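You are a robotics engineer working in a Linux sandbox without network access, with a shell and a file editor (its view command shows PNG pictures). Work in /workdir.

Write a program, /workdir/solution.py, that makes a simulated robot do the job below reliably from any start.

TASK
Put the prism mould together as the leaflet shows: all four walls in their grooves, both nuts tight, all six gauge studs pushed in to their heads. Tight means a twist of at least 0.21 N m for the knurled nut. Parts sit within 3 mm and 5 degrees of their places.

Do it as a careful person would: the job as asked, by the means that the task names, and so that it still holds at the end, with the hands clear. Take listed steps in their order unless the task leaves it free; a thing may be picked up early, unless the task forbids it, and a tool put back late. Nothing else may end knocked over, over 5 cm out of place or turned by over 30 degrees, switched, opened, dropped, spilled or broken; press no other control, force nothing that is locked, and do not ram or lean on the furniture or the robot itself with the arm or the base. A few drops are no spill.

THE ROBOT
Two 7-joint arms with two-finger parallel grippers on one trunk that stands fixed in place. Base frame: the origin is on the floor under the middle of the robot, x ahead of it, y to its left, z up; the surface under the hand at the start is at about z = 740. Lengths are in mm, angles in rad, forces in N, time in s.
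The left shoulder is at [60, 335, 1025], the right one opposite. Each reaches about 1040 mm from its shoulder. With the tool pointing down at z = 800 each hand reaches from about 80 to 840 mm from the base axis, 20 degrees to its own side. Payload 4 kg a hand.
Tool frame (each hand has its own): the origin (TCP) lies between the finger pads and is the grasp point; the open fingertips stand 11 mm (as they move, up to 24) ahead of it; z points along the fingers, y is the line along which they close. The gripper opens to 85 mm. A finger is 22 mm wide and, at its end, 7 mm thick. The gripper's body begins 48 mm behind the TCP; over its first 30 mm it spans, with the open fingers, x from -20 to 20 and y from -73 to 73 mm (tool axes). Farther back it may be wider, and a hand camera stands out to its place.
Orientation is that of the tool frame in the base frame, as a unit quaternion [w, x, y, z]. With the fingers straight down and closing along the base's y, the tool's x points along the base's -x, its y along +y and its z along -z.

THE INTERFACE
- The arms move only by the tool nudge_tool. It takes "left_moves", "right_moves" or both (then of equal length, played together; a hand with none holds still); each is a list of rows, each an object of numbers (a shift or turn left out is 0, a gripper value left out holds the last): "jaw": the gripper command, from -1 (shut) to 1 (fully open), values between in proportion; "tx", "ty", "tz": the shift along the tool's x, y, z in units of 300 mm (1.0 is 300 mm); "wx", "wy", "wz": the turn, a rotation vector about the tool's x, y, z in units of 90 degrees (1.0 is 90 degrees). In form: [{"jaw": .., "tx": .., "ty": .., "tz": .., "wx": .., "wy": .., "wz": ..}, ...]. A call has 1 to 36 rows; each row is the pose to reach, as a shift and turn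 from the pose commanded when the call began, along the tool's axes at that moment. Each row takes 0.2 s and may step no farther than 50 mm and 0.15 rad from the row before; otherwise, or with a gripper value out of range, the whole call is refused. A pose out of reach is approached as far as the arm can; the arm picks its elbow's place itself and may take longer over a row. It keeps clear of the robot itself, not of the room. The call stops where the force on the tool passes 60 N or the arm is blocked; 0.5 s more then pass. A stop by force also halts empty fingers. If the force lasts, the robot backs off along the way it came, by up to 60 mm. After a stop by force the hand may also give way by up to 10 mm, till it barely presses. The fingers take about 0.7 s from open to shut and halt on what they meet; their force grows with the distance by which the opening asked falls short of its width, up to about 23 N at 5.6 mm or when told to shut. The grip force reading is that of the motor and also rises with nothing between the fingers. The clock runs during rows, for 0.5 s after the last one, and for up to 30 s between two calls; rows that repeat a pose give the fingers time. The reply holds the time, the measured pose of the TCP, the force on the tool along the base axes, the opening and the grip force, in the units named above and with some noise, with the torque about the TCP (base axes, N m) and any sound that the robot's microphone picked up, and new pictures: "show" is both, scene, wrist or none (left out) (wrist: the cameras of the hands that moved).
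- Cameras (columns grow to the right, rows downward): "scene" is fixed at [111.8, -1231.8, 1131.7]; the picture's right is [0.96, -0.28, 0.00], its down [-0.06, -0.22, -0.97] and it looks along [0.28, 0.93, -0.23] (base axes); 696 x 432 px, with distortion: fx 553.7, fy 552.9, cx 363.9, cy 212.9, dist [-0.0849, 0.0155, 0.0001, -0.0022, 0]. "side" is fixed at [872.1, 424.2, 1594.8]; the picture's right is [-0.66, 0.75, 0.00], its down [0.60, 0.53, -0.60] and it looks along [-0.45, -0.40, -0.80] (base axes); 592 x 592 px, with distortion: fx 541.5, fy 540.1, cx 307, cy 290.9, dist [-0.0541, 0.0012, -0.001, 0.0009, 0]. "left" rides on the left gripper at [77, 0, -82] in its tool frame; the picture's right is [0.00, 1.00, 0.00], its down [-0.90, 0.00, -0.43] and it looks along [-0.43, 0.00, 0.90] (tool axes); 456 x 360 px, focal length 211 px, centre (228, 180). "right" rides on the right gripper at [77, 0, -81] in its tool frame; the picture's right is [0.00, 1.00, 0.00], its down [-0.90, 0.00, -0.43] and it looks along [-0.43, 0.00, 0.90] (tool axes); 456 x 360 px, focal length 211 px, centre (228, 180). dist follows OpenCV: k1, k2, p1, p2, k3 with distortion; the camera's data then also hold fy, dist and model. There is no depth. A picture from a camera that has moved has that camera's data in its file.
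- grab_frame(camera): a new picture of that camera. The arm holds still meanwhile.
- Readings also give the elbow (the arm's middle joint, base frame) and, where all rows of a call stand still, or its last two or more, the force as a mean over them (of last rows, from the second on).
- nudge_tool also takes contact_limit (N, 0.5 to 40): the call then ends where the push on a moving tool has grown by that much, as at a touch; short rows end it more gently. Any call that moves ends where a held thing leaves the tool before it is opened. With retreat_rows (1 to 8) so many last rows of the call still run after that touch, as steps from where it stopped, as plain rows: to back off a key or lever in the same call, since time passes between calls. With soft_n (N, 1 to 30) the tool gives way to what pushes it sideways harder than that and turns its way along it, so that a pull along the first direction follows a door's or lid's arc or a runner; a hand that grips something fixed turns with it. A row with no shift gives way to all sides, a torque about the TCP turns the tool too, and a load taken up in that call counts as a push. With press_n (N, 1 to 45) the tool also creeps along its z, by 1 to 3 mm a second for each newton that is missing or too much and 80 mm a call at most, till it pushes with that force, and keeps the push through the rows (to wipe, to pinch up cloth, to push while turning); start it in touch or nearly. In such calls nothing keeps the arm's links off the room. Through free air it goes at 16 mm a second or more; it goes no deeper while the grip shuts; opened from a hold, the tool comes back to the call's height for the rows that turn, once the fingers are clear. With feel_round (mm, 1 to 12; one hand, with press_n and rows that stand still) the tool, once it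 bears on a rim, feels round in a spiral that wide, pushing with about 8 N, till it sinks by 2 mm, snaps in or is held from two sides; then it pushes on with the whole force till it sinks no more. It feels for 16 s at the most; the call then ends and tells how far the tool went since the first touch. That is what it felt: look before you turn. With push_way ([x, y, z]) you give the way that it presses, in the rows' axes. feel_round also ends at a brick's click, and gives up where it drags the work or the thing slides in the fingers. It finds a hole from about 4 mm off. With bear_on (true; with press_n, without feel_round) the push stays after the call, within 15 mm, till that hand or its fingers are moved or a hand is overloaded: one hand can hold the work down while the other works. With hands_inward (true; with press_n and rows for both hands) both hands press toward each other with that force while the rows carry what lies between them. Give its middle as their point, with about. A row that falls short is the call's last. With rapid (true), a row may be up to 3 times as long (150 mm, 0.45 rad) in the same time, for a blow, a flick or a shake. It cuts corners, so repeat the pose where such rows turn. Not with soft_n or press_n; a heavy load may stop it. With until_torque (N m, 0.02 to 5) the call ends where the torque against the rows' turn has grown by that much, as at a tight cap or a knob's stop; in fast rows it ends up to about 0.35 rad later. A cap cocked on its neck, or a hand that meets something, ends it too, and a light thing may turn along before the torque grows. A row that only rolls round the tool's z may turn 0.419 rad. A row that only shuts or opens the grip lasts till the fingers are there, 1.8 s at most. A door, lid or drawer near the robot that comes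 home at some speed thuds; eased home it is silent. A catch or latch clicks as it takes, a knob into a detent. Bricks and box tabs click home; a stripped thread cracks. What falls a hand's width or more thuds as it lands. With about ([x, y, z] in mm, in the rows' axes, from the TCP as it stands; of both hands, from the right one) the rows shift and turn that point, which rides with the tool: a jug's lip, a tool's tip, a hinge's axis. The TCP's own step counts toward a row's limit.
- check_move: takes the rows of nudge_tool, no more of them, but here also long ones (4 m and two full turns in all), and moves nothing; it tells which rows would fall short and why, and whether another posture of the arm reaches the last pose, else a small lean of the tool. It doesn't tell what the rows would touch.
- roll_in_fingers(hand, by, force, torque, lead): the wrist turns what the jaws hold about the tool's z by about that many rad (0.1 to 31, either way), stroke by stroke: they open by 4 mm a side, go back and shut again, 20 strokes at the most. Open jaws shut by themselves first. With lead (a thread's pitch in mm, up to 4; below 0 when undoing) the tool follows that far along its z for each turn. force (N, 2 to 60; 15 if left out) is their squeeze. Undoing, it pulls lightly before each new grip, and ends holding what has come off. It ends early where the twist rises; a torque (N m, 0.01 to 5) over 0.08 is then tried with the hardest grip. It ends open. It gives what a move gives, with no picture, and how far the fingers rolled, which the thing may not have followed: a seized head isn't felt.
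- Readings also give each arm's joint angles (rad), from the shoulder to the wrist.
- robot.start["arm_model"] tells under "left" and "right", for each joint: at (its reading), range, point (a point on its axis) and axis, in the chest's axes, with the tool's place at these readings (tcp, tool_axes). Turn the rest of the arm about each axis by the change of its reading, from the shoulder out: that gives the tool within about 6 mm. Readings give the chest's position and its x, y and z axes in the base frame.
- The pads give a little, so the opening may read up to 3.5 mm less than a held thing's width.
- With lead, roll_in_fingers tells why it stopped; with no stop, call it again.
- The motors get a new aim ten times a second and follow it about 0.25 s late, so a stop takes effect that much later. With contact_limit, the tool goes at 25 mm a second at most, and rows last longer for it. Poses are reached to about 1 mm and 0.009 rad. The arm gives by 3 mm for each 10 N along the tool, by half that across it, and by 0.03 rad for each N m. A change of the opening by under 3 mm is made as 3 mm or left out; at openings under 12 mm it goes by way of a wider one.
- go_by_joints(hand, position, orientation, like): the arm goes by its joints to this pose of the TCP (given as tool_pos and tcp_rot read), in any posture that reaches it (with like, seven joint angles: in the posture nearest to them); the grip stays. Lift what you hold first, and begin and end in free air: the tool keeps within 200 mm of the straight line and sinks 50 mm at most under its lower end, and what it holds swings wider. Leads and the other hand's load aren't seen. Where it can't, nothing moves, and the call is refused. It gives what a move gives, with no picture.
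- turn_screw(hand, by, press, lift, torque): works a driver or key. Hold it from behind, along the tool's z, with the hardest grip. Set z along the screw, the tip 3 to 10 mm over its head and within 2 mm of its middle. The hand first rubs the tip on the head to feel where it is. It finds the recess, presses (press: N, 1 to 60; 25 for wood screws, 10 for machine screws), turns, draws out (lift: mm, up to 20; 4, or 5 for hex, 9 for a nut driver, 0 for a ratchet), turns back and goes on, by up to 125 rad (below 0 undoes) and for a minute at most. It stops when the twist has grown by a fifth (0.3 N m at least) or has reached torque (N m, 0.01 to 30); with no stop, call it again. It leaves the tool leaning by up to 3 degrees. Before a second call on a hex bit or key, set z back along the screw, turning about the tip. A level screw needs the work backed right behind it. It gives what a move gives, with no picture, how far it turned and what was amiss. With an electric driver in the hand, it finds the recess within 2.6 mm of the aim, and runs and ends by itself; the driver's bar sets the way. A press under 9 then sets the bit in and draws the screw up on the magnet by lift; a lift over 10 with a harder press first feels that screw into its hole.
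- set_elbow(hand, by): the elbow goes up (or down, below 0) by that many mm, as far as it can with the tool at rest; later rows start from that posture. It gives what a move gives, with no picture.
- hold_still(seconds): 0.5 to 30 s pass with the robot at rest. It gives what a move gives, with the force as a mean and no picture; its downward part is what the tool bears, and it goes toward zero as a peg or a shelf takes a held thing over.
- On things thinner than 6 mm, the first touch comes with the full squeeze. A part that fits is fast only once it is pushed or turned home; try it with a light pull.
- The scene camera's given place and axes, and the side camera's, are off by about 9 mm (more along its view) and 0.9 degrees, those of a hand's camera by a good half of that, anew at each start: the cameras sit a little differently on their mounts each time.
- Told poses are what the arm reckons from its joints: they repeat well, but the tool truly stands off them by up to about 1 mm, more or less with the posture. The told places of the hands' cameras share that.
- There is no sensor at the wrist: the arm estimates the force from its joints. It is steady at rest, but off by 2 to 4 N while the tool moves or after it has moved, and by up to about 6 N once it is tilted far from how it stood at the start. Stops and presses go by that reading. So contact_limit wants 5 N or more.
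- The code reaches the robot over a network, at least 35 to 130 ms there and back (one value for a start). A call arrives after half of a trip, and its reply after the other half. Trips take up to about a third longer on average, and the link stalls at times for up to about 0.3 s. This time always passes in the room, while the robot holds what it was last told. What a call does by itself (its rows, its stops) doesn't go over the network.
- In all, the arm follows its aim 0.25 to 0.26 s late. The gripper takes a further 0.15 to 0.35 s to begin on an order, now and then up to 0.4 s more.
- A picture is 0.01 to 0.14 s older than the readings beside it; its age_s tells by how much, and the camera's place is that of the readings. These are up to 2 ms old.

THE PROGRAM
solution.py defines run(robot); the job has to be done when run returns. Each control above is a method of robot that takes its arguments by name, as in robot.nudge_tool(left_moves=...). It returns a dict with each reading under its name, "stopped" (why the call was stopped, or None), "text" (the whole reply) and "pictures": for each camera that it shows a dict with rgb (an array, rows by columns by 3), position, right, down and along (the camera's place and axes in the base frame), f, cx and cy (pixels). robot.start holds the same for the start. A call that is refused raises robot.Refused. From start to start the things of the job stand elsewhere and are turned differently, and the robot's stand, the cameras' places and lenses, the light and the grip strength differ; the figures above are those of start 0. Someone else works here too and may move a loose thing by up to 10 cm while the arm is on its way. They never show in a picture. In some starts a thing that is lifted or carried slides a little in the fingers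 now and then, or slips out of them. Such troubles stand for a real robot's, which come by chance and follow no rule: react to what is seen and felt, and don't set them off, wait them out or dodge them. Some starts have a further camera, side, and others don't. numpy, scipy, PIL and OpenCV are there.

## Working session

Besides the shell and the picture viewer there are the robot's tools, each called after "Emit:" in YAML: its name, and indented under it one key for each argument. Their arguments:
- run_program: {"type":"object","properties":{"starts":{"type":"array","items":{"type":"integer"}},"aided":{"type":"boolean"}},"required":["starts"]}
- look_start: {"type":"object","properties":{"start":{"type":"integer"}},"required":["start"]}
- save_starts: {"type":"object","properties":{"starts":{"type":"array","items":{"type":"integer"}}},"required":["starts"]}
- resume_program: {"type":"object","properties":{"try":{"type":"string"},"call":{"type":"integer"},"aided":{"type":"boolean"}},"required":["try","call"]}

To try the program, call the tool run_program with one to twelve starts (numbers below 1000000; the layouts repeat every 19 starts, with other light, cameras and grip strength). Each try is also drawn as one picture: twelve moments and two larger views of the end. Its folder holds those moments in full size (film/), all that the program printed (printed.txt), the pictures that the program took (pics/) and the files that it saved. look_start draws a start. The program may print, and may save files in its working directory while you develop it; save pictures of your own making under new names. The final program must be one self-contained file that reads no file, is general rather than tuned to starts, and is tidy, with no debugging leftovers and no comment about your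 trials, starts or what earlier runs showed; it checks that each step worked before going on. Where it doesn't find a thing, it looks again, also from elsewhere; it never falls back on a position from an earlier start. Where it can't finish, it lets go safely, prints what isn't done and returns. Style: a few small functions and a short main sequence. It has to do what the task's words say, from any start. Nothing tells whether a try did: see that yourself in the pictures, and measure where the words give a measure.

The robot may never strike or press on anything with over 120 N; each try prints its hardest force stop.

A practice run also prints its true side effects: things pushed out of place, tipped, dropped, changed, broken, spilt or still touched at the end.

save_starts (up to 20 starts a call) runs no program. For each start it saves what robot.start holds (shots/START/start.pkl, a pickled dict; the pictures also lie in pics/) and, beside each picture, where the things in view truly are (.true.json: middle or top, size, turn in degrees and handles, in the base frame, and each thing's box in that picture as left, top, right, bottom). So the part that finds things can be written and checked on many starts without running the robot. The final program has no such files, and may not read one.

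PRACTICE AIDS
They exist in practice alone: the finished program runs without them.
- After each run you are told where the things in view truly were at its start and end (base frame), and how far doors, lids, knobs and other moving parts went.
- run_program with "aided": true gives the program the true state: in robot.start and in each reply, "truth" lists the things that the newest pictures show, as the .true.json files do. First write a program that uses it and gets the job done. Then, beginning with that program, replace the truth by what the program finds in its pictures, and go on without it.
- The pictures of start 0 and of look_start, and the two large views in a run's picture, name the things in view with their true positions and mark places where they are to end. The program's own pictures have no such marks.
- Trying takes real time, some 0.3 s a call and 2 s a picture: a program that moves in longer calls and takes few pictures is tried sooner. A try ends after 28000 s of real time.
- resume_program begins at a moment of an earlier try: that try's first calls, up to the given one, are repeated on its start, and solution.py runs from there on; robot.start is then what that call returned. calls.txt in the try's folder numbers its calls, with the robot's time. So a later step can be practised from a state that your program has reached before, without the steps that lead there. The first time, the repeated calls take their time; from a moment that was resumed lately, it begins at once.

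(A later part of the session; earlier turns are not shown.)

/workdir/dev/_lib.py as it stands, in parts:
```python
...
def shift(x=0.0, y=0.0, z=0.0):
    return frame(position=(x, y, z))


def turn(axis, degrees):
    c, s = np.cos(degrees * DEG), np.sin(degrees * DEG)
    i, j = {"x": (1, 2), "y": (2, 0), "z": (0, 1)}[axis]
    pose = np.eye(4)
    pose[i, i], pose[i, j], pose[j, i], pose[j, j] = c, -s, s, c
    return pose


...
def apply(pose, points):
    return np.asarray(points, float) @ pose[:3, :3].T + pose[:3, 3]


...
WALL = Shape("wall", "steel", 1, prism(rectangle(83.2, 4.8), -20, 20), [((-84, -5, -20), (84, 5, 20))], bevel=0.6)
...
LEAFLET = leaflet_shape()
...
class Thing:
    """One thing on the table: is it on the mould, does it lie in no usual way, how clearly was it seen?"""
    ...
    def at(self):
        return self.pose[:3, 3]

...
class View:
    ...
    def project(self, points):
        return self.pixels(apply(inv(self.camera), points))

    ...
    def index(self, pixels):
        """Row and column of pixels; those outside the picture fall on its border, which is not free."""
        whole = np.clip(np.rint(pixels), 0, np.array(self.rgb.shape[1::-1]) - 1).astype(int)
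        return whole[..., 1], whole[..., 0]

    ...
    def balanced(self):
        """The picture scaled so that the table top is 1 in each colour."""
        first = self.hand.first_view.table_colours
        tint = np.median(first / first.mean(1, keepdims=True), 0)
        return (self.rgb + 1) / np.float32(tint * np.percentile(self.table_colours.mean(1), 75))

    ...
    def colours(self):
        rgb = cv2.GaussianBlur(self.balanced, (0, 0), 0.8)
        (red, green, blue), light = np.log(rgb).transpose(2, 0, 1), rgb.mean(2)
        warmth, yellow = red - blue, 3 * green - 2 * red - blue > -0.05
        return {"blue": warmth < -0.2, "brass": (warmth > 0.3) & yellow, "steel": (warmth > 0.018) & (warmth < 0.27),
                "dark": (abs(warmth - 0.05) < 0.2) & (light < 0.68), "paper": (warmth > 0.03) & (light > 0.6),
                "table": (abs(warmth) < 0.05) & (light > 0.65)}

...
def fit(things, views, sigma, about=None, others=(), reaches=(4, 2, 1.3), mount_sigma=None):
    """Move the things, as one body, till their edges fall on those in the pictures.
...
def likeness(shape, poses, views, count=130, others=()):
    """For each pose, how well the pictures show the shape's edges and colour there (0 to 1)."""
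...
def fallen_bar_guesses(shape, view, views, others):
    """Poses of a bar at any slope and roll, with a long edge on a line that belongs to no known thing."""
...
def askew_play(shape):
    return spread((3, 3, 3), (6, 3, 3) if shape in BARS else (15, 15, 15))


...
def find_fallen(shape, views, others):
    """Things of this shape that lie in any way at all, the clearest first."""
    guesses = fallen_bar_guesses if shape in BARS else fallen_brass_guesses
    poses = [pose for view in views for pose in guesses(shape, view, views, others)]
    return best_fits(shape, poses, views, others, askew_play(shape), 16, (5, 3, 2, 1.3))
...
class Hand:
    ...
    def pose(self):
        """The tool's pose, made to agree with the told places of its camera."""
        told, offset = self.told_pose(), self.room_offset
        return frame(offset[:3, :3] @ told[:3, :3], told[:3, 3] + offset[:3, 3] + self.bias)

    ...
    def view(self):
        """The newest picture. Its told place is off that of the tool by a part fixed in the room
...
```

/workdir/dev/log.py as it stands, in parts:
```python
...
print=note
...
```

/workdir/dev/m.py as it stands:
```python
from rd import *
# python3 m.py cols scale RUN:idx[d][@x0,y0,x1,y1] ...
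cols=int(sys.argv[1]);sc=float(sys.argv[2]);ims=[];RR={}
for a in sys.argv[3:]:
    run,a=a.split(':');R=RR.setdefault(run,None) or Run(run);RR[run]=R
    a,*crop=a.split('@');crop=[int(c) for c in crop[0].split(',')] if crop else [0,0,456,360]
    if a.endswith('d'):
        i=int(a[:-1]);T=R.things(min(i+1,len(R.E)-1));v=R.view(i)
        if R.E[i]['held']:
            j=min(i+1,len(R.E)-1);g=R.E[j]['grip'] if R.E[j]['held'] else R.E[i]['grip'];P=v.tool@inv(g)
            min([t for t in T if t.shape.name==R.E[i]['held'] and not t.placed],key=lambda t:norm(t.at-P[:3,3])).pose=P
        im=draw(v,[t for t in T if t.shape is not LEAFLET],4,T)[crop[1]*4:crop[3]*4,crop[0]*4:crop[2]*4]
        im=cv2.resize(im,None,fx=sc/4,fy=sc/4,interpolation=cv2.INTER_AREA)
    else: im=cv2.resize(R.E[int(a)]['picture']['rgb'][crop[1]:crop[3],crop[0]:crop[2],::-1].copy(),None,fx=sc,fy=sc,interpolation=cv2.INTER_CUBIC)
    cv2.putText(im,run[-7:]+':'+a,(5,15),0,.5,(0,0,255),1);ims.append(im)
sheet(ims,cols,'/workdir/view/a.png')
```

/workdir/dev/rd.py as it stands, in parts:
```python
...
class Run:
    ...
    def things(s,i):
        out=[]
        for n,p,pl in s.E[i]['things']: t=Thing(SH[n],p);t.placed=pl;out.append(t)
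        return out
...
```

Emit:
run_program:
  starts: [201,202,210,212,213,214,215,216,217,218]

```text
start 201: the program ran to its end; ended at 1579 s after 619 calls; force stops 0; side effects: none; picture: runs/025_start201/film.png
truly, at the start (base frame, mm): mould base middle [586.0, 86.0, 774.0], turned -90.0 degrees; end plate middle [616.0, -97.0, 760.0], turned -87.0 degrees; end plate middle [412.0, 88.0, 760.0], turned -5.0 degrees; mould wall middle [693.0, 275.0, 760.0], turned -164.0 degrees; mould wall middle [555.0, 436.0, 766.0], turned -85.0 degrees; mould wall middle [443.0, 442.0, 760.0], turned -86.0 degrees; mould wall middle [655.0, 445.0, 766.0], turned -85.0 degrees; gauge stud middle [485.0, -70.0, 747.0], turned -101.0 degrees; gauge stud middle [431.0, -75.0, 747.0], turned -71.0 degrees; gauge stud middle [532.0, -153.0, 747.0], turned -95.0 degrees; gauge stud middle [461.0, -147.0, 747.0], turned -119.0 degrees; gauge stud middle [648.0, -210.0, 747.0], turned -95.0 degrees; gauge stud middle [656.0, -283.0, 747.0], turned -55.0 degrees; knurled nut middle [748.0, 148.0, 747.0], turned 65.0 degrees; knurled nut middle [733.0, -198.0, 747.0], turned 74.0 degrees; wooden holder middle [580.0, 438.0, 748.0], turned -85.0 degrees
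truly, at the end (base frame, mm): mould base middle [586.0, 86.0, 774.0], turned -90.0 degrees; end plate middle [586.0, -2.0, 774.0], turned -90.0 degrees; end plate middle [585.0, 174.0, 774.0], turned 90.0 degrees; mould wall middle [511.0, 85.0, 774.0], turned 90.0 degrees; mould wall middle [661.0, 86.0, 774.0], turned -90.0 degrees; mould wall middle [611.0, 86.0, 774.0], turned -90.0 degrees; mould wall middle [561.0, 85.0, 774.0], turned -90.0 degrees; gauge stud middle [585.0, 180.0, 774.0], turned -39.0 degrees; gauge stud middle [636.0, -8.0, 774.0], turned 60.0 degrees; gauge stud middle [535.0, 180.0, 774.0], turned -12.0 degrees; gauge stud middle [635.0, 180.0, 774.0], turned 168.0 degrees; gauge stud middle [536.0, -9.0, 774.0], turned -166.0 degrees; gauge stud middle [586.0, -8.0, 774.0], turned -141.0 degrees; knurled nut middle [678.0, -2.0, 801.0], turned 25.0 degrees; knurled nut middle [493.0, 173.0, 801.0], turned 143.0 degrees; wooden holder middle [580.0, 438.0, 748.0], turned -85.0 degrees

start 202: the program ran to its end; ended at 1501 s after 585 calls; force stops 0; side effects: none; picture: runs/025_start202/film.png
truly, at the start (base frame, mm): mould base middle [612.0, 142.0, 774.0], turned -91.0 degrees; end plate middle [712.0, -62.0, 760.0], turned -42.0 degrees; end plate middle [451.0, 130.0, 760.0], turned -1.0 degrees; mould wall middle [562.0, 303.0, 760.0], turned 164.0 degrees; mould wall middle [719.0, 355.0, 760.0], turned -102.0 degrees; mould wall middle [552.0, 453.0, 766.0], turned -99.0 degrees; mould wall middle [601.0, 444.0, 766.0], turned -99.0 degrees; gauge stud middle [399.0, -30.0, 747.0], turned -100.0 degrees; gauge stud middle [511.0, -125.0, 747.0], turned -88.0 degrees; gauge stud middle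 [601.0, -133.0, 747.0], turned -109.0 degrees; gauge stud middle [414.0, -240.0, 747.0], turned -60.0 degrees; gauge stud middle [431.0, -176.0, 747.0], turned -87.0 degrees; gauge stud middle [692.0, -229.0, 747.0], turned -101.0 degrees; knurled nut middle [462.0, -15.0, 747.0], turned 57.0 degrees; knurled nut middle [415.0, -93.0, 747.0], turned 86.0 degrees; wooden holder middle [527.0, 457.0, 748.0], turned -99.0 degrees
truly, at the end (base frame, mm): mould base middle [612.0, 141.0, 774.0], turned -91.0 degrees; end plate middle [611.0, 54.0, 774.0], turned -91.0 degrees; end plate middle [613.0, 229.0, 774.0], turned 89.0 degrees; mould wall middle [687.0, 141.0, 774.0], turned 89.0 degrees; mould wall middle [587.0, 141.0, 774.0], turned 89.0 degrees; mould wall middle [537.0, 143.0, 774.0], turned 89.0 degrees; mould wall middle [637.0, 142.0, 774.0], turned -91.0 degrees; gauge stud middle [660.0, 47.0, 774.0], turned 74.0 degrees; gauge stud middle [663.0, 235.0, 774.0], turned -12.0 degrees; gauge stud middle [610.0, 48.0, 774.0], turned 134.0 degrees; gauge stud middle [563.0, 236.0, 774.0], turned 118.0 degrees; gauge stud middle [613.0, 236.0, 774.0], turned 167.0 degrees; gauge stud middle [561.0, 48.0, 774.0], turned -46.0 degrees; knurled nut middle [703.0, 53.0, 801.0], turned 39.0 degrees; knurled nut middle [521.0, 230.0, 801.0], turned -172.0 degrees; wooden holder middle [527.0, 457.0, 748.0], turned -99.0 degrees

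start 210: the program ran to its end; ended at 1654 s after 686 calls; force stops 0; side effects: none; picture: runs/025_start210/film.png
truly, at the start (base frame, mm): mould base middle [565.0, 91.0, 774.0], turned -77.0 degrees; end plate middle [360.0, -88.0, 760.0], turned -11.0 degrees; end plate middle [613.0, 326.0, 760.0], turned 86.0 degrees; mould wall middle [545.0, 470.0, 766.0], turned -77.0 degrees; mould wall middle [408.0, 288.0, 760.0], turned 91.0 degrees; mould wall middle [390.0, 524.0, 760.0], turned 95.0 degrees; mould wall middle [731.0, 186.0, 760.0], turned 90.0 degrees; gauge stud middle [447.0, -131.0, 747.0], turned -80.0 degrees; gauge stud middle [499.0, -120.0, 747.0], turned -100.0 degrees; gauge stud middle [655.0, -131.0, 747.0], turned -93.0 degrees; gauge stud middle [392.0, -247.0, 747.0], turned -60.0 degrees; gauge stud middle [493.0, -188.0, 747.0], turned -90.0 degrees; gauge stud middle [597.0, -112.0, 747.0], turned -115.0 degrees; knurled nut middle [622.0, -253.0, 747.0], turned 24.0 degrees; knurled nut middle [619.0, -193.0, 747.0], turned -128.0 degrees; wooden holder middle [619.0, 487.0, 748.0], turned -77.0 degrees
truly, at the end (base frame, mm): mould base middle [565.0, 91.0, 774.0], turned -77.0 degrees; end plate middle [584.0, 5.0, 774.0], turned -77.0 degrees; end plate middle [545.0, 177.0, 774.0], turned 103.0 degrees; mould wall middle [589.0, 97.0, 774.0], turned 103.0 degrees; mould wall middle [638.0, 108.0, 774.0], turned -77.0 degrees; mould wall middle [491.0, 75.0, 774.0], turned -77.0 degrees; mould wall middle [541.0, 85.0, 774.0], turned -77.0 degrees; gauge stud middle [634.0, 11.0, 774.0], turned 101.0 degrees; gauge stud middle [585.0, -1.0, 774.0], turned -175.0 degrees; gauge stud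 middle [537.0, -12.0, 774.0], turned 179.0 degrees; gauge stud middle [544.0, 183.0, 774.0], turned 156.0 degrees; gauge stud middle [592.0, 194.0, 774.0], turned 156.0 degrees; gauge stud middle [496.0, 172.0, 774.0], turned 24.0 degrees; knurled nut middle [674.0, 26.0, 801.0], turned -91.0 degrees; knurled nut middle [455.0, 157.0, 801.0], turned -51.0 degrees; wooden holder middle [618.0, 487.0, 748.0], turned -77.0 degrees

start 212: the program ran to its end; ended at 1482 s after 581 calls; force stops 0; side effects: none; picture: runs/025_start212/film.png
truly, at the start (base frame, mm): mould base middle [543.0, 114.0, 774.0], turned 84.0 degrees; end plate middle [672.0, -59.0, 760.0], turned -83.0 degrees; end plate middle [502.0, 319.0, 760.0], turned 79.0 degrees; mould wall middle [380.0, 96.0, 760.0], turned 89.0 degrees; mould wall middle [750.0, 343.0, 760.0], turned -105.0 degrees; mould wall middle [583.0, 504.0, 766.0], turned -67.0 degrees; mould wall middle [629.0, 524.0, 766.0], turned -67.0 degrees; gauge stud middle [390.0, -77.0, 747.0], turned -85.0 degrees; gauge stud middle [507.0, -104.0, 747.0], turned -120.0 degrees; gauge stud middle [641.0, -154.0, 747.0], turned -99.0 degrees; gauge stud middle [481.0, -183.0, 747.0], turned -106.0 degrees; gauge stud middle [539.0, -234.0, 747.0], turned -66.0 degrees; gauge stud middle [641.0, -228.0, 747.0], turned -80.0 degrees; knurled nut middle [643.0, -282.0, 747.0], turned 85.0 degrees; knurled nut middle [443.0, -54.0, 747.0], turned 133.0 degrees; wooden holder middle [561.0, 494.0, 748.0], turned -67.0 degrees
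truly, at the end (base frame, mm): mould base middle [543.0, 114.0, 774.0], turned 84.0 degrees; end plate middle [533.0, 27.0, 774.0], turned -97.0 degrees; end plate middle [554.0, 202.0, 774.0], turned 83.0 degrees; mould wall middle [618.0, 106.0, 774.0], turned 83.0 degrees; mould wall middle [469.0, 123.0, 774.0], turned 83.0 degrees; mould wall middle [569.0, 112.0, 774.0], turned -97.0 degrees; mould wall middle [519.0, 118.0, 774.0], turned -97.0 degrees; gauge stud middle [505.0, 214.0, 774.0], turned -175.0 degrees; gauge stud middle [554.0, 208.0, 774.0], turned -19.0 degrees; gauge stud middle [483.0, 27.0, 774.0], turned 160.0 degrees; gauge stud middle [604.0, 202.0, 774.0], turned 161.0 degrees; gauge stud middle [582.0, 16.0, 774.0], turned -111.0 degrees; gauge stud middle [533.0, 21.0, 774.0], turned -146.0 degrees; knurled nut middle [462.0, 212.0, 801.0], turned 158.0 degrees; knurled nut middle [625.0, 17.0, 801.0], turned -10.0 degrees; wooden holder middle [560.0, 494.0, 748.0], turned -67.0 degrees

start 213: the program ran to its end; ended at 2095 s after 835 calls; force stops 0; side effects: none; picture: runs/025_start213/film.png
truly, at the start (base frame, mm): mould base middle [534.0, -59.0, 774.0], turned 91.0 degrees; end plate middle [554.0, -209.0, 760.0], turned -91.0 degrees; end plate middle [634.0, 102.0, 760.0], turned -101.0 degrees; mould wall middle [364.0, 114.0, 760.0], turned 103.0 degrees; mould wall middle [555.0, 335.0, 766.0], turned -87.0 degrees; mould wall middle [434.0, 275.0, 760.0], turned -88.0 degrees; mould wall middle [589.0, 180.0, 760.0], turned 168.0 degrees; gauge stud middle [415.0, -265.0, 747.0], turned -70.0 degrees; gauge stud middle [620.0, -297.0, 747.0], turned -126.0 degrees; gauge stud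 middle [491.0, -296.0, 747.0], turned -106.0 degrees; gauge stud middle [373.0, -395.0, 747.0], turned -98.0 degrees; gauge stud middle [465.0, -401.0, 747.0], turned -91.0 degrees; gauge stud middle [563.0, -334.0, 747.0], turned -113.0 degrees; knurled nut middle [520.0, -461.0, 747.0], turned -44.0 degrees; knurled nut middle [362.0, -223.0, 747.0], turned -118.0 degrees; wooden holder middle [580.0, 336.0, 748.0], turned -87.0 degrees
truly, at the end (base frame, mm): mould base middle [534.0, -59.0, 774.0], turned 91.0 degrees; end plate middle [532.0, 29.0, 774.0], turned 91.0 degrees; end plate middle [535.0, -147.0, 774.0], turned -89.0 degrees; mould wall middle [559.0, -58.0, 774.0], turned -89.0 degrees; mould wall middle [608.0, -58.0, 774.0], turned -89.0 degrees; mould wall middle [508.0, -60.0, 774.0], turned 91.0 degrees; mould wall middle [470.0, 95.0, 745.0], turned 172.0 degrees; gauge stud middle [415.0, -265.0, 747.0], turned -70.0 degrees; gauge stud middle [620.0, -297.0, 747.0], turned -126.0 degrees; gauge stud middle [491.0, -296.0, 747.0], turned -106.0 degrees; gauge stud middle [373.0, -395.0, 747.0], turned -98.0 degrees; gauge stud middle [465.0, -401.0, 747.0], turned -91.0 degrees; gauge stud middle [563.0, -334.0, 747.0], turned -113.0 degrees; knurled nut middle [440.0, 26.0, 801.0], turned 176.0 degrees; knurled nut middle [628.0, -145.0, 801.0], turned 145.0 degrees; leaflet middle [884.0, 93.0, 873.0], turned -88.0 degrees

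start 214: the program ran to its end; ended at 1451 s after 567 calls; force stops 0; side effects: none; picture: runs/025_start214/film.png
truly, at the start (base frame, mm): mould base middle [598.0, 56.0, 774.0], turned 87.0 degrees; end plate middle [659.0, -97.0, 760.0], turned -98.0 degrees; end plate middle [730.0, 228.0, 760.0], turned 109.0 degrees; mould wall middle [541.0, 388.0, 766.0], turned -93.0 degrees; mould wall middle [461.0, 438.0, 760.0], turned -107.0 degrees; mould wall middle [640.0, 382.0, 766.0], turned -93.0 degrees; mould wall middle [831.0, 393.0, 760.0], turned -98.0 degrees; gauge stud middle [526.0, -92.0, 747.0], turned -90.0 degrees; gauge stud middle [502.0, -185.0, 747.0], turned -120.0 degrees; gauge stud middle [637.0, -205.0, 747.0], turned -55.0 degrees; gauge stud middle [471.0, -297.0, 747.0], turned -86.0 degrees; gauge stud middle [527.0, -276.0, 747.0], turned -111.0 degrees; gauge stud middle [702.0, -195.0, 747.0], turned -77.0 degrees; knurled nut middle [750.0, -190.0, 747.0], turned -113.0 degrees; knurled nut middle [475.0, -120.0, 747.0], turned 90.0 degrees; wooden holder middle [615.0, 384.0, 748.0], turned -93.0 degrees
truly, at the end (base frame, mm): mould base middle [598.0, 56.0, 774.0], turned 87.0 degrees; end plate middle [593.0, -31.0, 774.0], turned -93.0 degrees; end plate middle [604.0, 144.0, 774.0], turned 87.0 degrees; mould wall middle [623.0, 55.0, 774.0], turned 87.0 degrees; mould wall middle [574.0, 57.0, 774.0], turned 87.0 degrees; mould wall middle [673.0, 53.0, 774.0], turned 87.0 degrees; mould wall middle [524.0, 61.0, 774.0], turned 87.0 degrees; gauge stud middle [654.0, 147.0, 774.0], turned -172.0 degrees; gauge stud middle [604.0, 150.0, 774.0], turned -15.0 degrees; gauge stud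 middle [554.0, 153.0, 774.0], turned -15.0 degrees; gauge stud middle [543.0, -34.0, 774.0], turned -34.0 degrees; gauge stud middle [593.0, -37.0, 774.0], turned -135.0 degrees; gauge stud middle [643.0, -40.0, 774.0], turned -124.0 degrees; knurled nut middle [686.0, -36.0, 801.0], turned 129.0 degrees; knurled nut middle [511.0, 149.0, 801.0], turned 139.0 degrees; wooden holder middle [615.0, 384.0, 748.0], turned -93.0 degrees

start 215: the program ran to its end; ended at 1423 s after 571 calls; force stops 0; side effects: none; picture: runs/025_start215/film.png
truly, at the start (base frame, mm): mould base middle [505.0, 27.0, 774.0], turned 114.0 degrees; end plate middle [460.0, -327.0, 760.0], turned 84.0 degrees; end plate middle [431.0, 271.0, 760.0], turned -58.0 degrees; mould wall middle [393.0, 445.0, 766.0], turned -95.0 degrees; mould wall middle [443.0, 441.0, 766.0], turned -95.0 degrees; mould wall middle [620.0, 417.0, 760.0], turned 104.0 degrees; mould wall middle [542.0, 432.0, 766.0], turned -95.0 degrees; gauge stud middle [377.0, -156.0, 747.0], turned -113.0 degrees; gauge stud middle [442.0, -191.0, 747.0], turned -68.0 degrees; gauge stud middle [591.0, -162.0, 747.0], turned -120.0 degrees; gauge stud middle [448.0, -263.0, 747.0], turned -94.0 degrees; gauge stud middle [372.0, -262.0, 747.0], turned -113.0 degrees; gauge stud middle [585.0, -229.0, 747.0], turned -101.0 degrees; knurled nut middle [725.0, -106.0, 747.0], turned 40.0 degrees; knurled nut middle [714.0, -44.0, 747.0], turned 52.0 degrees; wooden holder middle [467.0, 439.0, 748.0], turned -95.0 degrees
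truly, at the end (base frame, mm): mould base middle [505.0, 27.0, 774.0], turned 114.0 degrees; end plate middle [540.0, -54.0, 774.0], turned -66.0 degrees; end plate middle [470.0, 107.0, 774.0], turned 114.0 degrees; mould wall middle [437.0, -3.0, 774.0], turned 114.0 degrees; mould wall middle [482.0, 17.0, 774.0], turned 114.0 degrees; mould wall middle [574.0, 57.0, 774.0], turned 114.0 degrees; mould wall middle [528.0, 37.0, 774.0], turned 114.0 degrees; gauge stud middle [497.0, -79.0, 774.0], turned 84.0 degrees; gauge stud middle [543.0, -59.0, 774.0], turned 168.0 degrees; gauge stud middle [588.0, -39.0, 774.0], turned 91.0 degrees; gauge stud middle [468.0, 113.0, 774.0], turned -175.0 degrees; gauge stud middle [513.0, 133.0, 774.0], turned 73.0 degrees; gauge stud middle [422.0, 93.0, 774.0], turned 51.0 degrees; knurled nut middle [386.0, 70.0, 801.0], turned 131.0 degrees; knurled nut middle [625.0, -16.0, 801.0], turned -41.0 degrees; wooden holder middle [467.0, 439.0, 748.0], turned -95.0 degrees

start 216: the program ran to its end; ended at 1504 s after 583 calls; force stops 0; side effects: none; picture: runs/025_start216/film.png
truly, at the start (base frame, mm): mould base middle [649.0, -2.0, 774.0], turned 9.0 degrees; end plate middle [470.0, -44.0, 760.0], turned -168.0 degrees; end plate middle [532.0, 166.0, 760.0], turned 87.0 degrees; mould wall middle [421.0, 286.0, 766.0], turned -87.0 degrees; mould wall middle [471.0, 289.0, 766.0], turned -87.0 degrees; mould wall middle [521.0, 292.0, 766.0], turned -87.0 degrees; mould wall middle [773.0, 313.0, 760.0], turned -102.0 degrees; gauge stud middle [437.0, -284.0, 747.0], turned -116.0 degrees; gauge stud middle [660.0, -206.0, 747.0], turned -54.0 degrees; gauge stud middle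 [504.0, -286.0, 747.0], turned -126.0 degrees; gauge stud middle [559.0, -268.0, 747.0], turned -75.0 degrees; gauge stud middle [644.0, -371.0, 747.0], turned -73.0 degrees; gauge stud middle [552.0, -399.0, 747.0], turned -113.0 degrees; knurled nut middle [716.0, -350.0, 747.0], turned -4.0 degrees; knurled nut middle [433.0, -227.0, 747.0], turned -103.0 degrees; wooden holder middle [496.0, 290.0, 748.0], turned -87.0 degrees
truly, at the end (base frame, mm): mould base middle [649.0, -2.0, 774.0], turned 9.0 degrees; end plate middle [562.0, -15.0, 774.0], turned -171.0 degrees; end plate middle [736.0, 11.0, 774.0], turned 8.0 degrees; mould wall middle [660.0, -77.0, 774.0], turned -172.0 degrees; mould wall middle [653.0, -27.0, 774.0], turned 9.0 degrees; mould wall middle [645.0, 22.0, 774.0], turned 8.0 degrees; mould wall middle [637.0, 72.0, 774.0], turned 8.0 degrees; gauge stud middle [742.0, 12.0, 774.0], turned -132.0 degrees; gauge stud middle [563.0, -65.0, 774.0], turned 34.0 degrees; gauge stud middle [556.0, -16.0, 774.0], turned -33.0 degrees; gauge stud middle [735.0, 61.0, 774.0], turned -69.0 degrees; gauge stud middle [749.0, -38.0, 774.0], turned -70.0 degrees; gauge stud middle [548.0, 33.0, 774.0], turned 140.0 degrees; knurled nut middle [576.0, -106.0, 801.0], turned 175.0 degrees; knurled nut middle [722.0, 102.0, 801.0], turned -101.0 degrees; wooden holder middle [495.0, 290.0, 748.0], turned -86.0 degrees

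start 217: the program ran to its end; ended at 1557 s after 611 calls; force stops 0; side effects: none; picture: runs/025_start217/film.png
truly, at the start (base frame, mm): mould base middle [640.0, -39.0, 774.0], turned -90.0 degrees; end plate middle [473.0, -215.0, 760.0], turned 8.0 degrees; end plate middle [690.0, 160.0, 760.0], turned 79.0 degrees; mould wall middle [468.0, 275.0, 760.0], turned 77.0 degrees; mould wall middle [479.0, 90.0, 760.0], turned -80.0 degrees; mould wall middle [638.0, 310.0, 766.0], turned -91.0 degrees; mould wall middle [842.0, 330.0, 760.0], turned -66.0 degrees; gauge stud middle [532.0, -216.0, 747.0], turned -73.0 degrees; gauge stud middle [609.0, -294.0, 747.0], turned -89.0 degrees; gauge stud middle [722.0, -259.0, 747.0], turned -67.0 degrees; gauge stud middle [573.0, -265.0, 747.0], turned -91.0 degrees; gauge stud middle [473.0, -374.0, 747.0], turned -109.0 degrees; gauge stud middle [603.0, -403.0, 747.0], turned -82.0 degrees; knurled nut middle [862.0, -438.0, 747.0], turned 20.0 degrees; knurled nut middle [752.0, -196.0, 747.0], turned -155.0 degrees; wooden holder middle [613.0, 311.0, 748.0], turned -91.0 degrees
truly, at the end (base frame, mm): mould base middle [640.0, -39.0, 774.0], turned -90.0 degrees; end plate middle [640.0, -127.0, 774.0], turned -90.0 degrees; end plate middle [640.0, 49.0, 774.0], turned 90.0 degrees; mould wall middle [614.0, -39.0, 774.0], turned 90.0 degrees; mould wall middle [715.0, -39.0, 774.0], turned 90.0 degrees; mould wall middle [665.0, -39.0, 774.0], turned 90.0 degrees; mould wall middle [565.0, -40.0, 774.0], turned 90.0 degrees; gauge stud middle [590.0, -133.0, 774.0], turned 24.0 degrees; gauge stud middle [690.0, -133.0, 774.0], turned 74.0 degrees; gauge stud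 middle [589.0, 55.0, 774.0], turned -15.0 degrees; gauge stud middle [639.0, 55.0, 774.0], turned 167.0 degrees; gauge stud middle [689.0, 55.0, 774.0], turned 166.0 degrees; gauge stud middle [640.0, -133.0, 774.0], turned -168.0 degrees; knurled nut middle [732.0, -126.0, 801.0], turned 148.0 degrees; knurled nut middle [547.0, 48.0, 801.0], turned -85.0 degrees; wooden holder middle [613.0, 311.0, 748.0], turned -91.0 degrees

start 218: the program ran to its end; ended at 1438 s after 576 calls; force stops 0; side effects: none; picture: runs/025_start218/film.png
truly, at the start (base frame, mm): mould base middle [491.0, -19.0, 774.0], turned -94.0 degrees; end plate middle [313.0, -126.0, 760.0], turned 13.0 degrees; end plate middle [439.0, 172.0, 760.0], turned 70.0 degrees; mould wall middle [674.0, 171.0, 760.0], turned 91.0 degrees; mould wall middle [396.0, 325.0, 766.0], turned -94.0 degrees; mould wall middle [600.0, 347.0, 760.0], turned 106.0 degrees; mould wall middle [496.0, 317.0, 766.0], turned -94.0 degrees; gauge stud middle [338.0, -268.0, 747.0], turned -93.0 degrees; gauge stud middle [421.0, -302.0, 747.0], turned -80.0 degrees; gauge stud middle [468.0, -278.0, 747.0], turned -70.0 degrees; gauge stud middle [382.0, -393.0, 747.0], turned -79.0 degrees; gauge stud middle [444.0, -390.0, 747.0], turned -96.0 degrees; gauge stud middle [520.0, -359.0, 747.0], turned -104.0 degrees; knurled nut middle [569.0, -235.0, 747.0], turned -148.0 degrees; knurled nut middle [417.0, -172.0, 747.0], turned -57.0 degrees; wooden holder middle [421.0, 323.0, 748.0], turned -94.0 degrees
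truly, at the end (base frame, mm): mould base middle [491.0, -19.0, 774.0], turned -94.0 degrees; end plate middle [484.0, -107.0, 774.0], turned -95.0 degrees; end plate middle [498.0, 68.0, 774.0], turned 85.0 degrees; mould wall middle [566.0, -25.0, 774.0], turned -95.0 degrees; mould wall middle [516.0, -21.0, 774.0], turned 86.0 degrees; mould wall middle [466.0, -17.0, 774.0], turned -94.0 degrees; mould wall middle [416.0, -14.0, 774.0], turned -94.0 degrees; gauge stud middle [533.0, -117.0, 774.0], turned 43.0 degrees; gauge stud middle [483.0, -113.0, 774.0], turned 135.0 degrees; gauge stud middle [433.0, -109.0, 774.0], turned 160.0 degrees; gauge stud middle [449.0, 78.0, 774.0], turned 8.0 degrees; gauge stud middle [499.0, 74.0, 774.0], turned 7.0 degrees; gauge stud middle [549.0, 70.0, 774.0], turned -3.0 degrees; knurled nut middle [406.0, 75.0, 801.0], turned -75.0 degrees; knurled nut middle [576.0, -114.0, 801.0], turned 160.0 degrees; wooden holder middle [420.0, 323.0, 748.0], turned -94.0 degrees
```

```bash
cd /workdir; for d in runs/025*; do echo "${d#runs/025_}: $(grep -E 'Looking|Traceback' $d/dbg.txt | cut -c1-70 | tr '\n' ';')"; done; grep -E "==|fallen\?|gripped|hand over|Looking|Traceback|stock wall|close look" runs/025_start213/dbg.txt | cut -c1-150 | tail -42
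```

```text
start201:   65  153.6 Looking again: the end plate slipped out;
start202: 
start210:  178  544.1 Looking again: the nut slipped out; 398 1149.6 Looking again: the wall slipped out;
start212: 
start213:  145  315.3 Looking again: the nut slipped out; 219  473.9 Looking again: the nut slipped out; 275  596.0 Looking again: the fingers missed the nut; 331  706.5 Looking again: the nut slipped out; 385  814.8 Looking again: the nut slipped out; 684 1778.7 Looking again: the wall is not in its place; 767 1950.5 Looking again: the wall slipped out; 835 2094.8 Looking again: no hand can take up the wall; 835 2094.8 Traceback (most recent call last):;
start214: 
start215: 
start216: 
start217: 
start218: 
 433  915.5 close look 0.78 [-0.64 -1.00 -0.02 | -0.00 -0.00 -0.82]
 437  922.3 gripped 27.70 43.0 [-0.46 -0.24 -0.40 | -0.04 0.09 0.14]
 466 1162.8 == nut right [ 362.34 -221.16  749.7 ] width 28 cost 0.56 lean [-0.  0.  0.]
 470 1171.2 close look 0.80 [-0.85 -0.50 -0.02 | 0.00 0.00 -0.06]
 474 1178.2 gripped 28.10 43.2 [-0.07 -0.48 0.58 | 0.11 0.22 0.20]
 504 1414.8 == wall left [554.54 336.74 765.9 ] width 10 cost 1.08 lean [ 0. -0.  0.]
 514 1434.7 close look 0.90 [0.21 0.16 -0.27 | 0.00 -0.00 0.01]
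 518 1442.7 gripped 9.90 42.9 [-0.34 -0.02 -0.21 | 0.06 -0.08 0.27]
 546 1501.4 == wall right [363.5  114.93 760.01] width 10 cost 0.81 lean [ 0. -0.  0.]
 556 1522.2 close look 0.83 [0.27 -0.63 -0.18 | 0.00 0.00 -0.08]
 560 1529.7 gripped 9.90 43.0 [0.06 -0.19 -0.20 | -0.14 0.24 0.20]
 588 1591.0 == wall left [433.84 276.08 760.  ] width 10 cost 0.81 lean [ 0. -0.  0.]
 598 1610.2 close look 0.87 [-0.45 0.55 -0.03 | -0.00 0.00 0.17]
 602 1617.8 gripped 9.90 43.5 [0.33 -0.39 0.59 | -0.07 -0.09 -0.24]
 630 1678.6 == wall left [585.73 180.5  765.98] width 10 cost 1.07 lean [0. 0. 0.]
 638 1691.5 close look 0.75 [-2.91 -0.58 -6.06 | 0.00 -0.00 -0.23]
 642 1699.1 gripped 9.90 42.6 [0.03 0.06 0.24 | -0.09 -0.34 -0.27]
 684 1778.7 Looking again: the wall is not in its place
 716 1848.0 stock wall [ 306. -244.  766.] 0.74?
 730 1879.3 fallen? wall 0.92 3 [458.95 -60.91 792.16] [ 0.24 -0.01  0.97] False
 730 1879.3 == wall right [458.95 -60.91 792.16] width 10 cost 0.35 lean [-14.14   0.14   0.  ]
 738 1897.6 close look 0.91 [1.25 -0.48 -0.39 | -1.30 -0.06 -0.06]
 742 1905.6 gripped 9.90 42.7 [-0.76 -0.35 0.84 | -0.06 -0.14 0.04]
 751 1925.2 == wall right [415. 105. 760.] width 10 cost 1.07 lean [ 0. -0.  0.]
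 759 1935.8 close look 0.81 [0.57 -0.01 -0.14 | 0.00 0.00 -0.04]
 763 1943.6 gripped 9.90 42.7 [0.14 -0.45 0.07 | -0.18 -0.02 0.09]
 767 1950.5 Looking again: the wall slipped out
 797 2000.0 stock wall
 809 2023.7 fallen? wall 0.84 2 [743.21  89.17 828.04] [ 0.61  0.05 -0.79] False
 809 2023.7 fallen? wall 0.58 1 [802.88  50.82 825.57] [ 0.59  0.49 -0.64] False
 809 2023.7 fallen? wall 0.00 0 [ 960.05 -107.25  761.82] [ 0.   -0.5  -0.87] False
 809 2023.7 fallen? wall 0.00 0 [793.08 270.67 818.09] [-0.76 -0.08 -0.64] False
 823 2054.2 fallen? wall 0.84 2 [ 294.93 -257.15  755.25] [ 0.02 -0.85 -0.53] False
 823 2054.2 fallen? wall 0.70 2 [ 882.98 -115.    760.  ] [-0.  0.  1.] True
 823 2054.2 fallen? wall 0.68 2 [469.57  95.91 752.87] [-0.02 -0.96 -0.27] False
 823 2054.2 fallen? wall 0.65 1 [802.59  81.42 836.8 ] [ 0.68 -0.09 -0.72] False
 823 2054.2 fallen? wall 0.00 0 [903.04 -87.04 793.42] [-0.53 -0.83 -0.17] False
 823 2054.2 fallen? wall 0.00 0 [909.46 -51.95 798.75] [ 0.53 -0.52 -0.67] False
 823 2054.2 fallen? wall 0.00 0 [914.45 -67.4  800.57] [ 0.52 -0.3  -0.8 ] False
 835 2094.8 fallen? wall 0.86 4 [583.4  -54.31 787.71] [ 0.    1.   -0.02] False
 835 2094.8 Looking again: no hand can take up the wall
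 835 2094.8 Traceback (most recent call last):
```

```bash
cd /workdir; awk '$1>=642 && $1<=684' runs/025_start213/dbg.txt | grep -v "view " | cut -c1-175; awk '$1>=763' runs/025_start213/dbg.txt | grep -E "view|>" | cut -c1-120 | awk '/view/{printf "%s:%s ",$1,$4;next}{print}'
```

```text
 642 1699.1 gripped 9.90 42.6 [0.03 0.06 0.24 | -0.09 -0.34 -0.27]
 643 1699.9 held [0.00 -0.17 0.00 | 0.00 0.00 -0.39] 9.90 [-1.2  0.3  0.6]
 652 1714.7 held [0.22 0.08 2.33 | -0.01 -4.51 0.01] 9.90 [ 0.2 -1.2 -6.2]
 652 1714.7 mould 0.94 [0.43 0.34 0.82 | -0.44 0.08 0.02] [532.66 -58.52 754.11]
 652 1714.7    off [1.19 -2.32 73.10 | 5.22 -2.68 -0.16] gap [69.59 76.62]
 652 1714.7 attempt 1.60
 654 1720.9   > nudge_tool {'contact_limit': 13} [474.8 -60.8 833.3] F [-0.5 -1.2 -4.4] M [ 0.17 -0.16  0.05] 9.90 stopped in row 17 (left hand): the force on the tool changed
 654 1720.9 level [0.28 -0.46 -0.09 | -0.06 0.26 -0.04] 0.00
 655 1721.7 held [0.26 0.06 1.85 | -0.00 -5.03 0.02] 9.90 [-0.3 -0.2 -2. ]
 655 1721.7    moved
 655 1721.7 mould 0.92 [-0.10 0.05 0.02 | 0.02 -0.02 0.01] [532.76 -58.56 754.12]
 655 1721.7    off [0.34 -16.66 41.84 | -0.15 -4.95 -0.07] gap [35.32 48.37]
 656 1724.3   > nudge_tool {'contact_limit': 10} [463.  -61.6 837.4] F [-0.5  0.3 -5. ] M [0.09 0.02 0.01] 9.90 
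 657 1731.3   > nudge_tool {'contact_limit': 20} [461.5 -63.4 830.2] F [ 0.2 -0.5 -4.6] M [-0.01 -0.06  0.08] 9.90 
 658 1737.9   > nudge_tool {'contact_limit': 20} [461.8 -61.4 824.8] F [-0.1  0.3 -1.3] M [-0.16 -0.12 -0.01] 9.90 
 659 1740.0   > nudge_tool {'contact_limit': 18} [460.  -60.6 815.1] F [-0.2 -1.7  1.5] M [-0.25 -0.27 -0.19] 9.90 
 660 1740.8 held [-0.15 0.04 -0.30 | -0.00 5.47 -0.08] 9.90 [ 0.1 -2.4  2.1]
 660 1740.8 mould 0.93 [0.06 -0.01 0.09 | -0.01 -0.02 0.01] [532.69 -58.56 754.21]
 660 1740.8    off [-0.62 -0.94 23.64 | 2.59 0.38 -0.25] gap [24.14 23.13]
 661 1743.6   > nudge_tool {'contact_limit': 18} [459.5 -61.  812.6] F [ 0.5 -3.6  0.6] M [ 0.06 -0.17  0.01] 9.90 stopped in row 9 (left hand): the force on the tool changed 
 670 1757.0 mould 0.84 [-0.16 0.13 0.13 | 0.14 0.06 -0.02] [532.86 -58.68 754.34]
 670 1757.0 seated 0.33 [-0.73 0.03 23.02 | 0.14 0.37 -0.06] [23.5  22.53]
 677 1767.6 mould 0.83 [-0.24 -0.27 -0.30 | -0.04 0.01 -0.03] [533.1  -58.41 754.04]
 677 1767.6 seated 0.56 [-0.35 -0.18 22.66 | 0.42 4.89 -0.07] [29.1  16.22]
 684 1778.7 mould 0.82 [0.19 -0.14 -0.05 | 0.05 -0.02 -0.02] [532.9  -58.27 753.99]
 684 1778.7 seated 0.43 [-0.21 -0.48 21.02 | 0.05 2.77 0.39] [24.67 17.36]
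 684 1778.7 
 684 1778.7 Looking again: the wall is not in its place
764:205  767 1950.5   > nudge_tool {} [443.8   7.7 864.9] F [-0.6  0.5 -0.1] M [ 0.04 -0.01  0.01] 0.00 stopped in row 9 (right 
774:206 777:207 780:208 783:209 788:210 791:211 794:212 797:213 800:214 803:215 806:216 809:217 814:218 817:219 820:220 823:221 826:222 829:223 832:224 835:225     if _state['rounds']>8 or _state['t']>2700: raise Enough()
<run_path>.Enough
```

```bash
cd /workdir/dev; python3 m.py 4 0.7 $(for i in 214 215 216 217 218 219 220 221 222 223 224 225; do echo 025_start213:$i; done)
```

```text
(no output)
```

View /workdir/view/a.png

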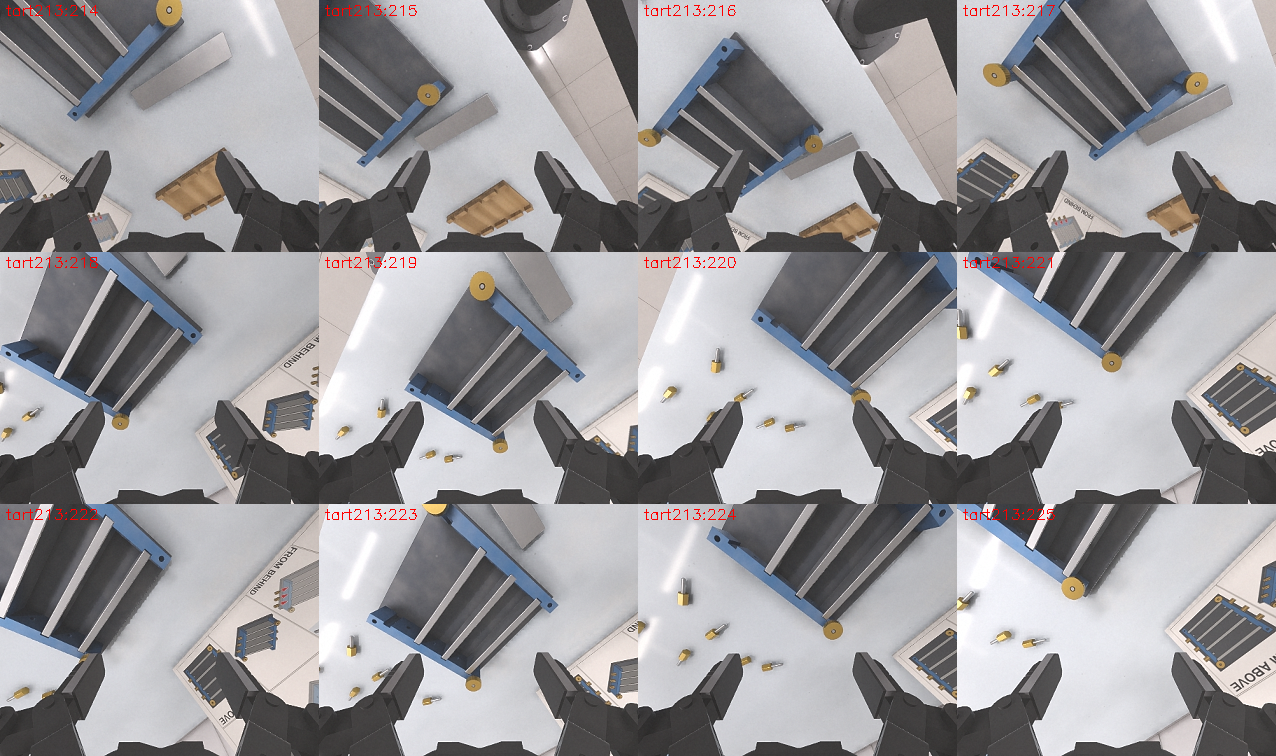

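```bash
cd /workdir/dev; cat > w1.py <<'E'
from rd import *
import _lib
R=Run('025_start213')
for i in range(2,18): R.view(i)
T=R.things(214);V=[R.view(i) for i in range(214,218)]
print([(t.shape.name,t.at.round()) for t in T if t.shape in (WALL,LEAFLET)])
w=Thing(WALL,shift(470,95,745)@turn('z',172)@turn('x',90))
print(fit([w],V,askew_play(WALL),w.pose,T,(5,3,2,1.3)),w.at,w.pose[2,:3],likeness(WALL,w.pose[None],V,600,T))
for v in V:
    ins=v.index(v.project(apply(w.pose,WALL.top)));print(v.colours['steel'][ins].mean(),np.log(v.balanced[ins][:,0]/v.balanced[ins][:,2]).mean().round(3),likeness(WALL,w.pose[None],[v],600,T))
P=np.array([p for v in V for p in fallen_bar_guesses(WALL,v,V,T)]);S=likeness(WALL,P,V);print(len(P))
for k in np.argsort(-S)[:8]: print(P[k][:3,3],P[k][2,:3],S[k].round(2))
d=norm(P[:,:3,3]-w.at,axis=1);k=d.argmin();print('nearest',P[k][:3,3],P[k][2,:3],S[k],(S>S[d<8].max()).sum() if (d<8).any() else None)
for t in find_fallen(WALL,V,T): print(t.at,t.pose[2,:3],t.score)
E
python3 w1.py
```

```text
[('wall', array([608., -56., 773.])), ('wall', array([558., -57., 773.])), ('wall', array([508., -59., 773.])), ('leaflet', array([862.,  95., 873.]))]
0.9061980680211554 [470.68  95.68 745.05] [ 0.    1.   -0.07] [0.74]
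1.0 0.049 [0.66]
1.0 0.057 [0.68]
1.0 0.074 [0.78]
1.0 0.059 [0.7]
2244
[805.97 229.72 731.36] [-0.08 -0.79  0.61] 0.84
[805.31 220.33 732.12] [-0.08 -0.79  0.61] 0.83
[ 961.16 -107.41  761.82] [ 0.   -0.5  -0.87] 0.83
[789.1  246.52 809.67] [-0.63 -0.3  -0.72] 0.82
[796.39 248.77 803.44] [-0.63 -0.3  -0.72] 0.82
[788.44 249.13 809.84] [-0.63 -0.2  -0.75] 0.82
[800.04 249.9  800.33] [-0.63 -0.3  -0.72] 0.82
[805.97 229.72 731.36] [0.08 0.79 0.61] 0.82
nearest [471.72  95.18 743.27] [-0.07 -0.96  0.26] 0.6282936783070442 16
[470.68  95.71 744.98] [-0.   -1.   -0.07] 0.82270965174076
[784.3  231.72 806.47] [ 0.64  0.47 -0.6 ] 0.65922367657218
[803.97  50.63 825.57] [ 0.59  0.49 -0.64] 0.578757356880731
[788.95 246.6  809.52] [-0.64 -0.39 -0.66] 0.5629246019919917
[ 961.16 -107.41  761.82] [-0.   -0.5  -0.87] 0.0
```

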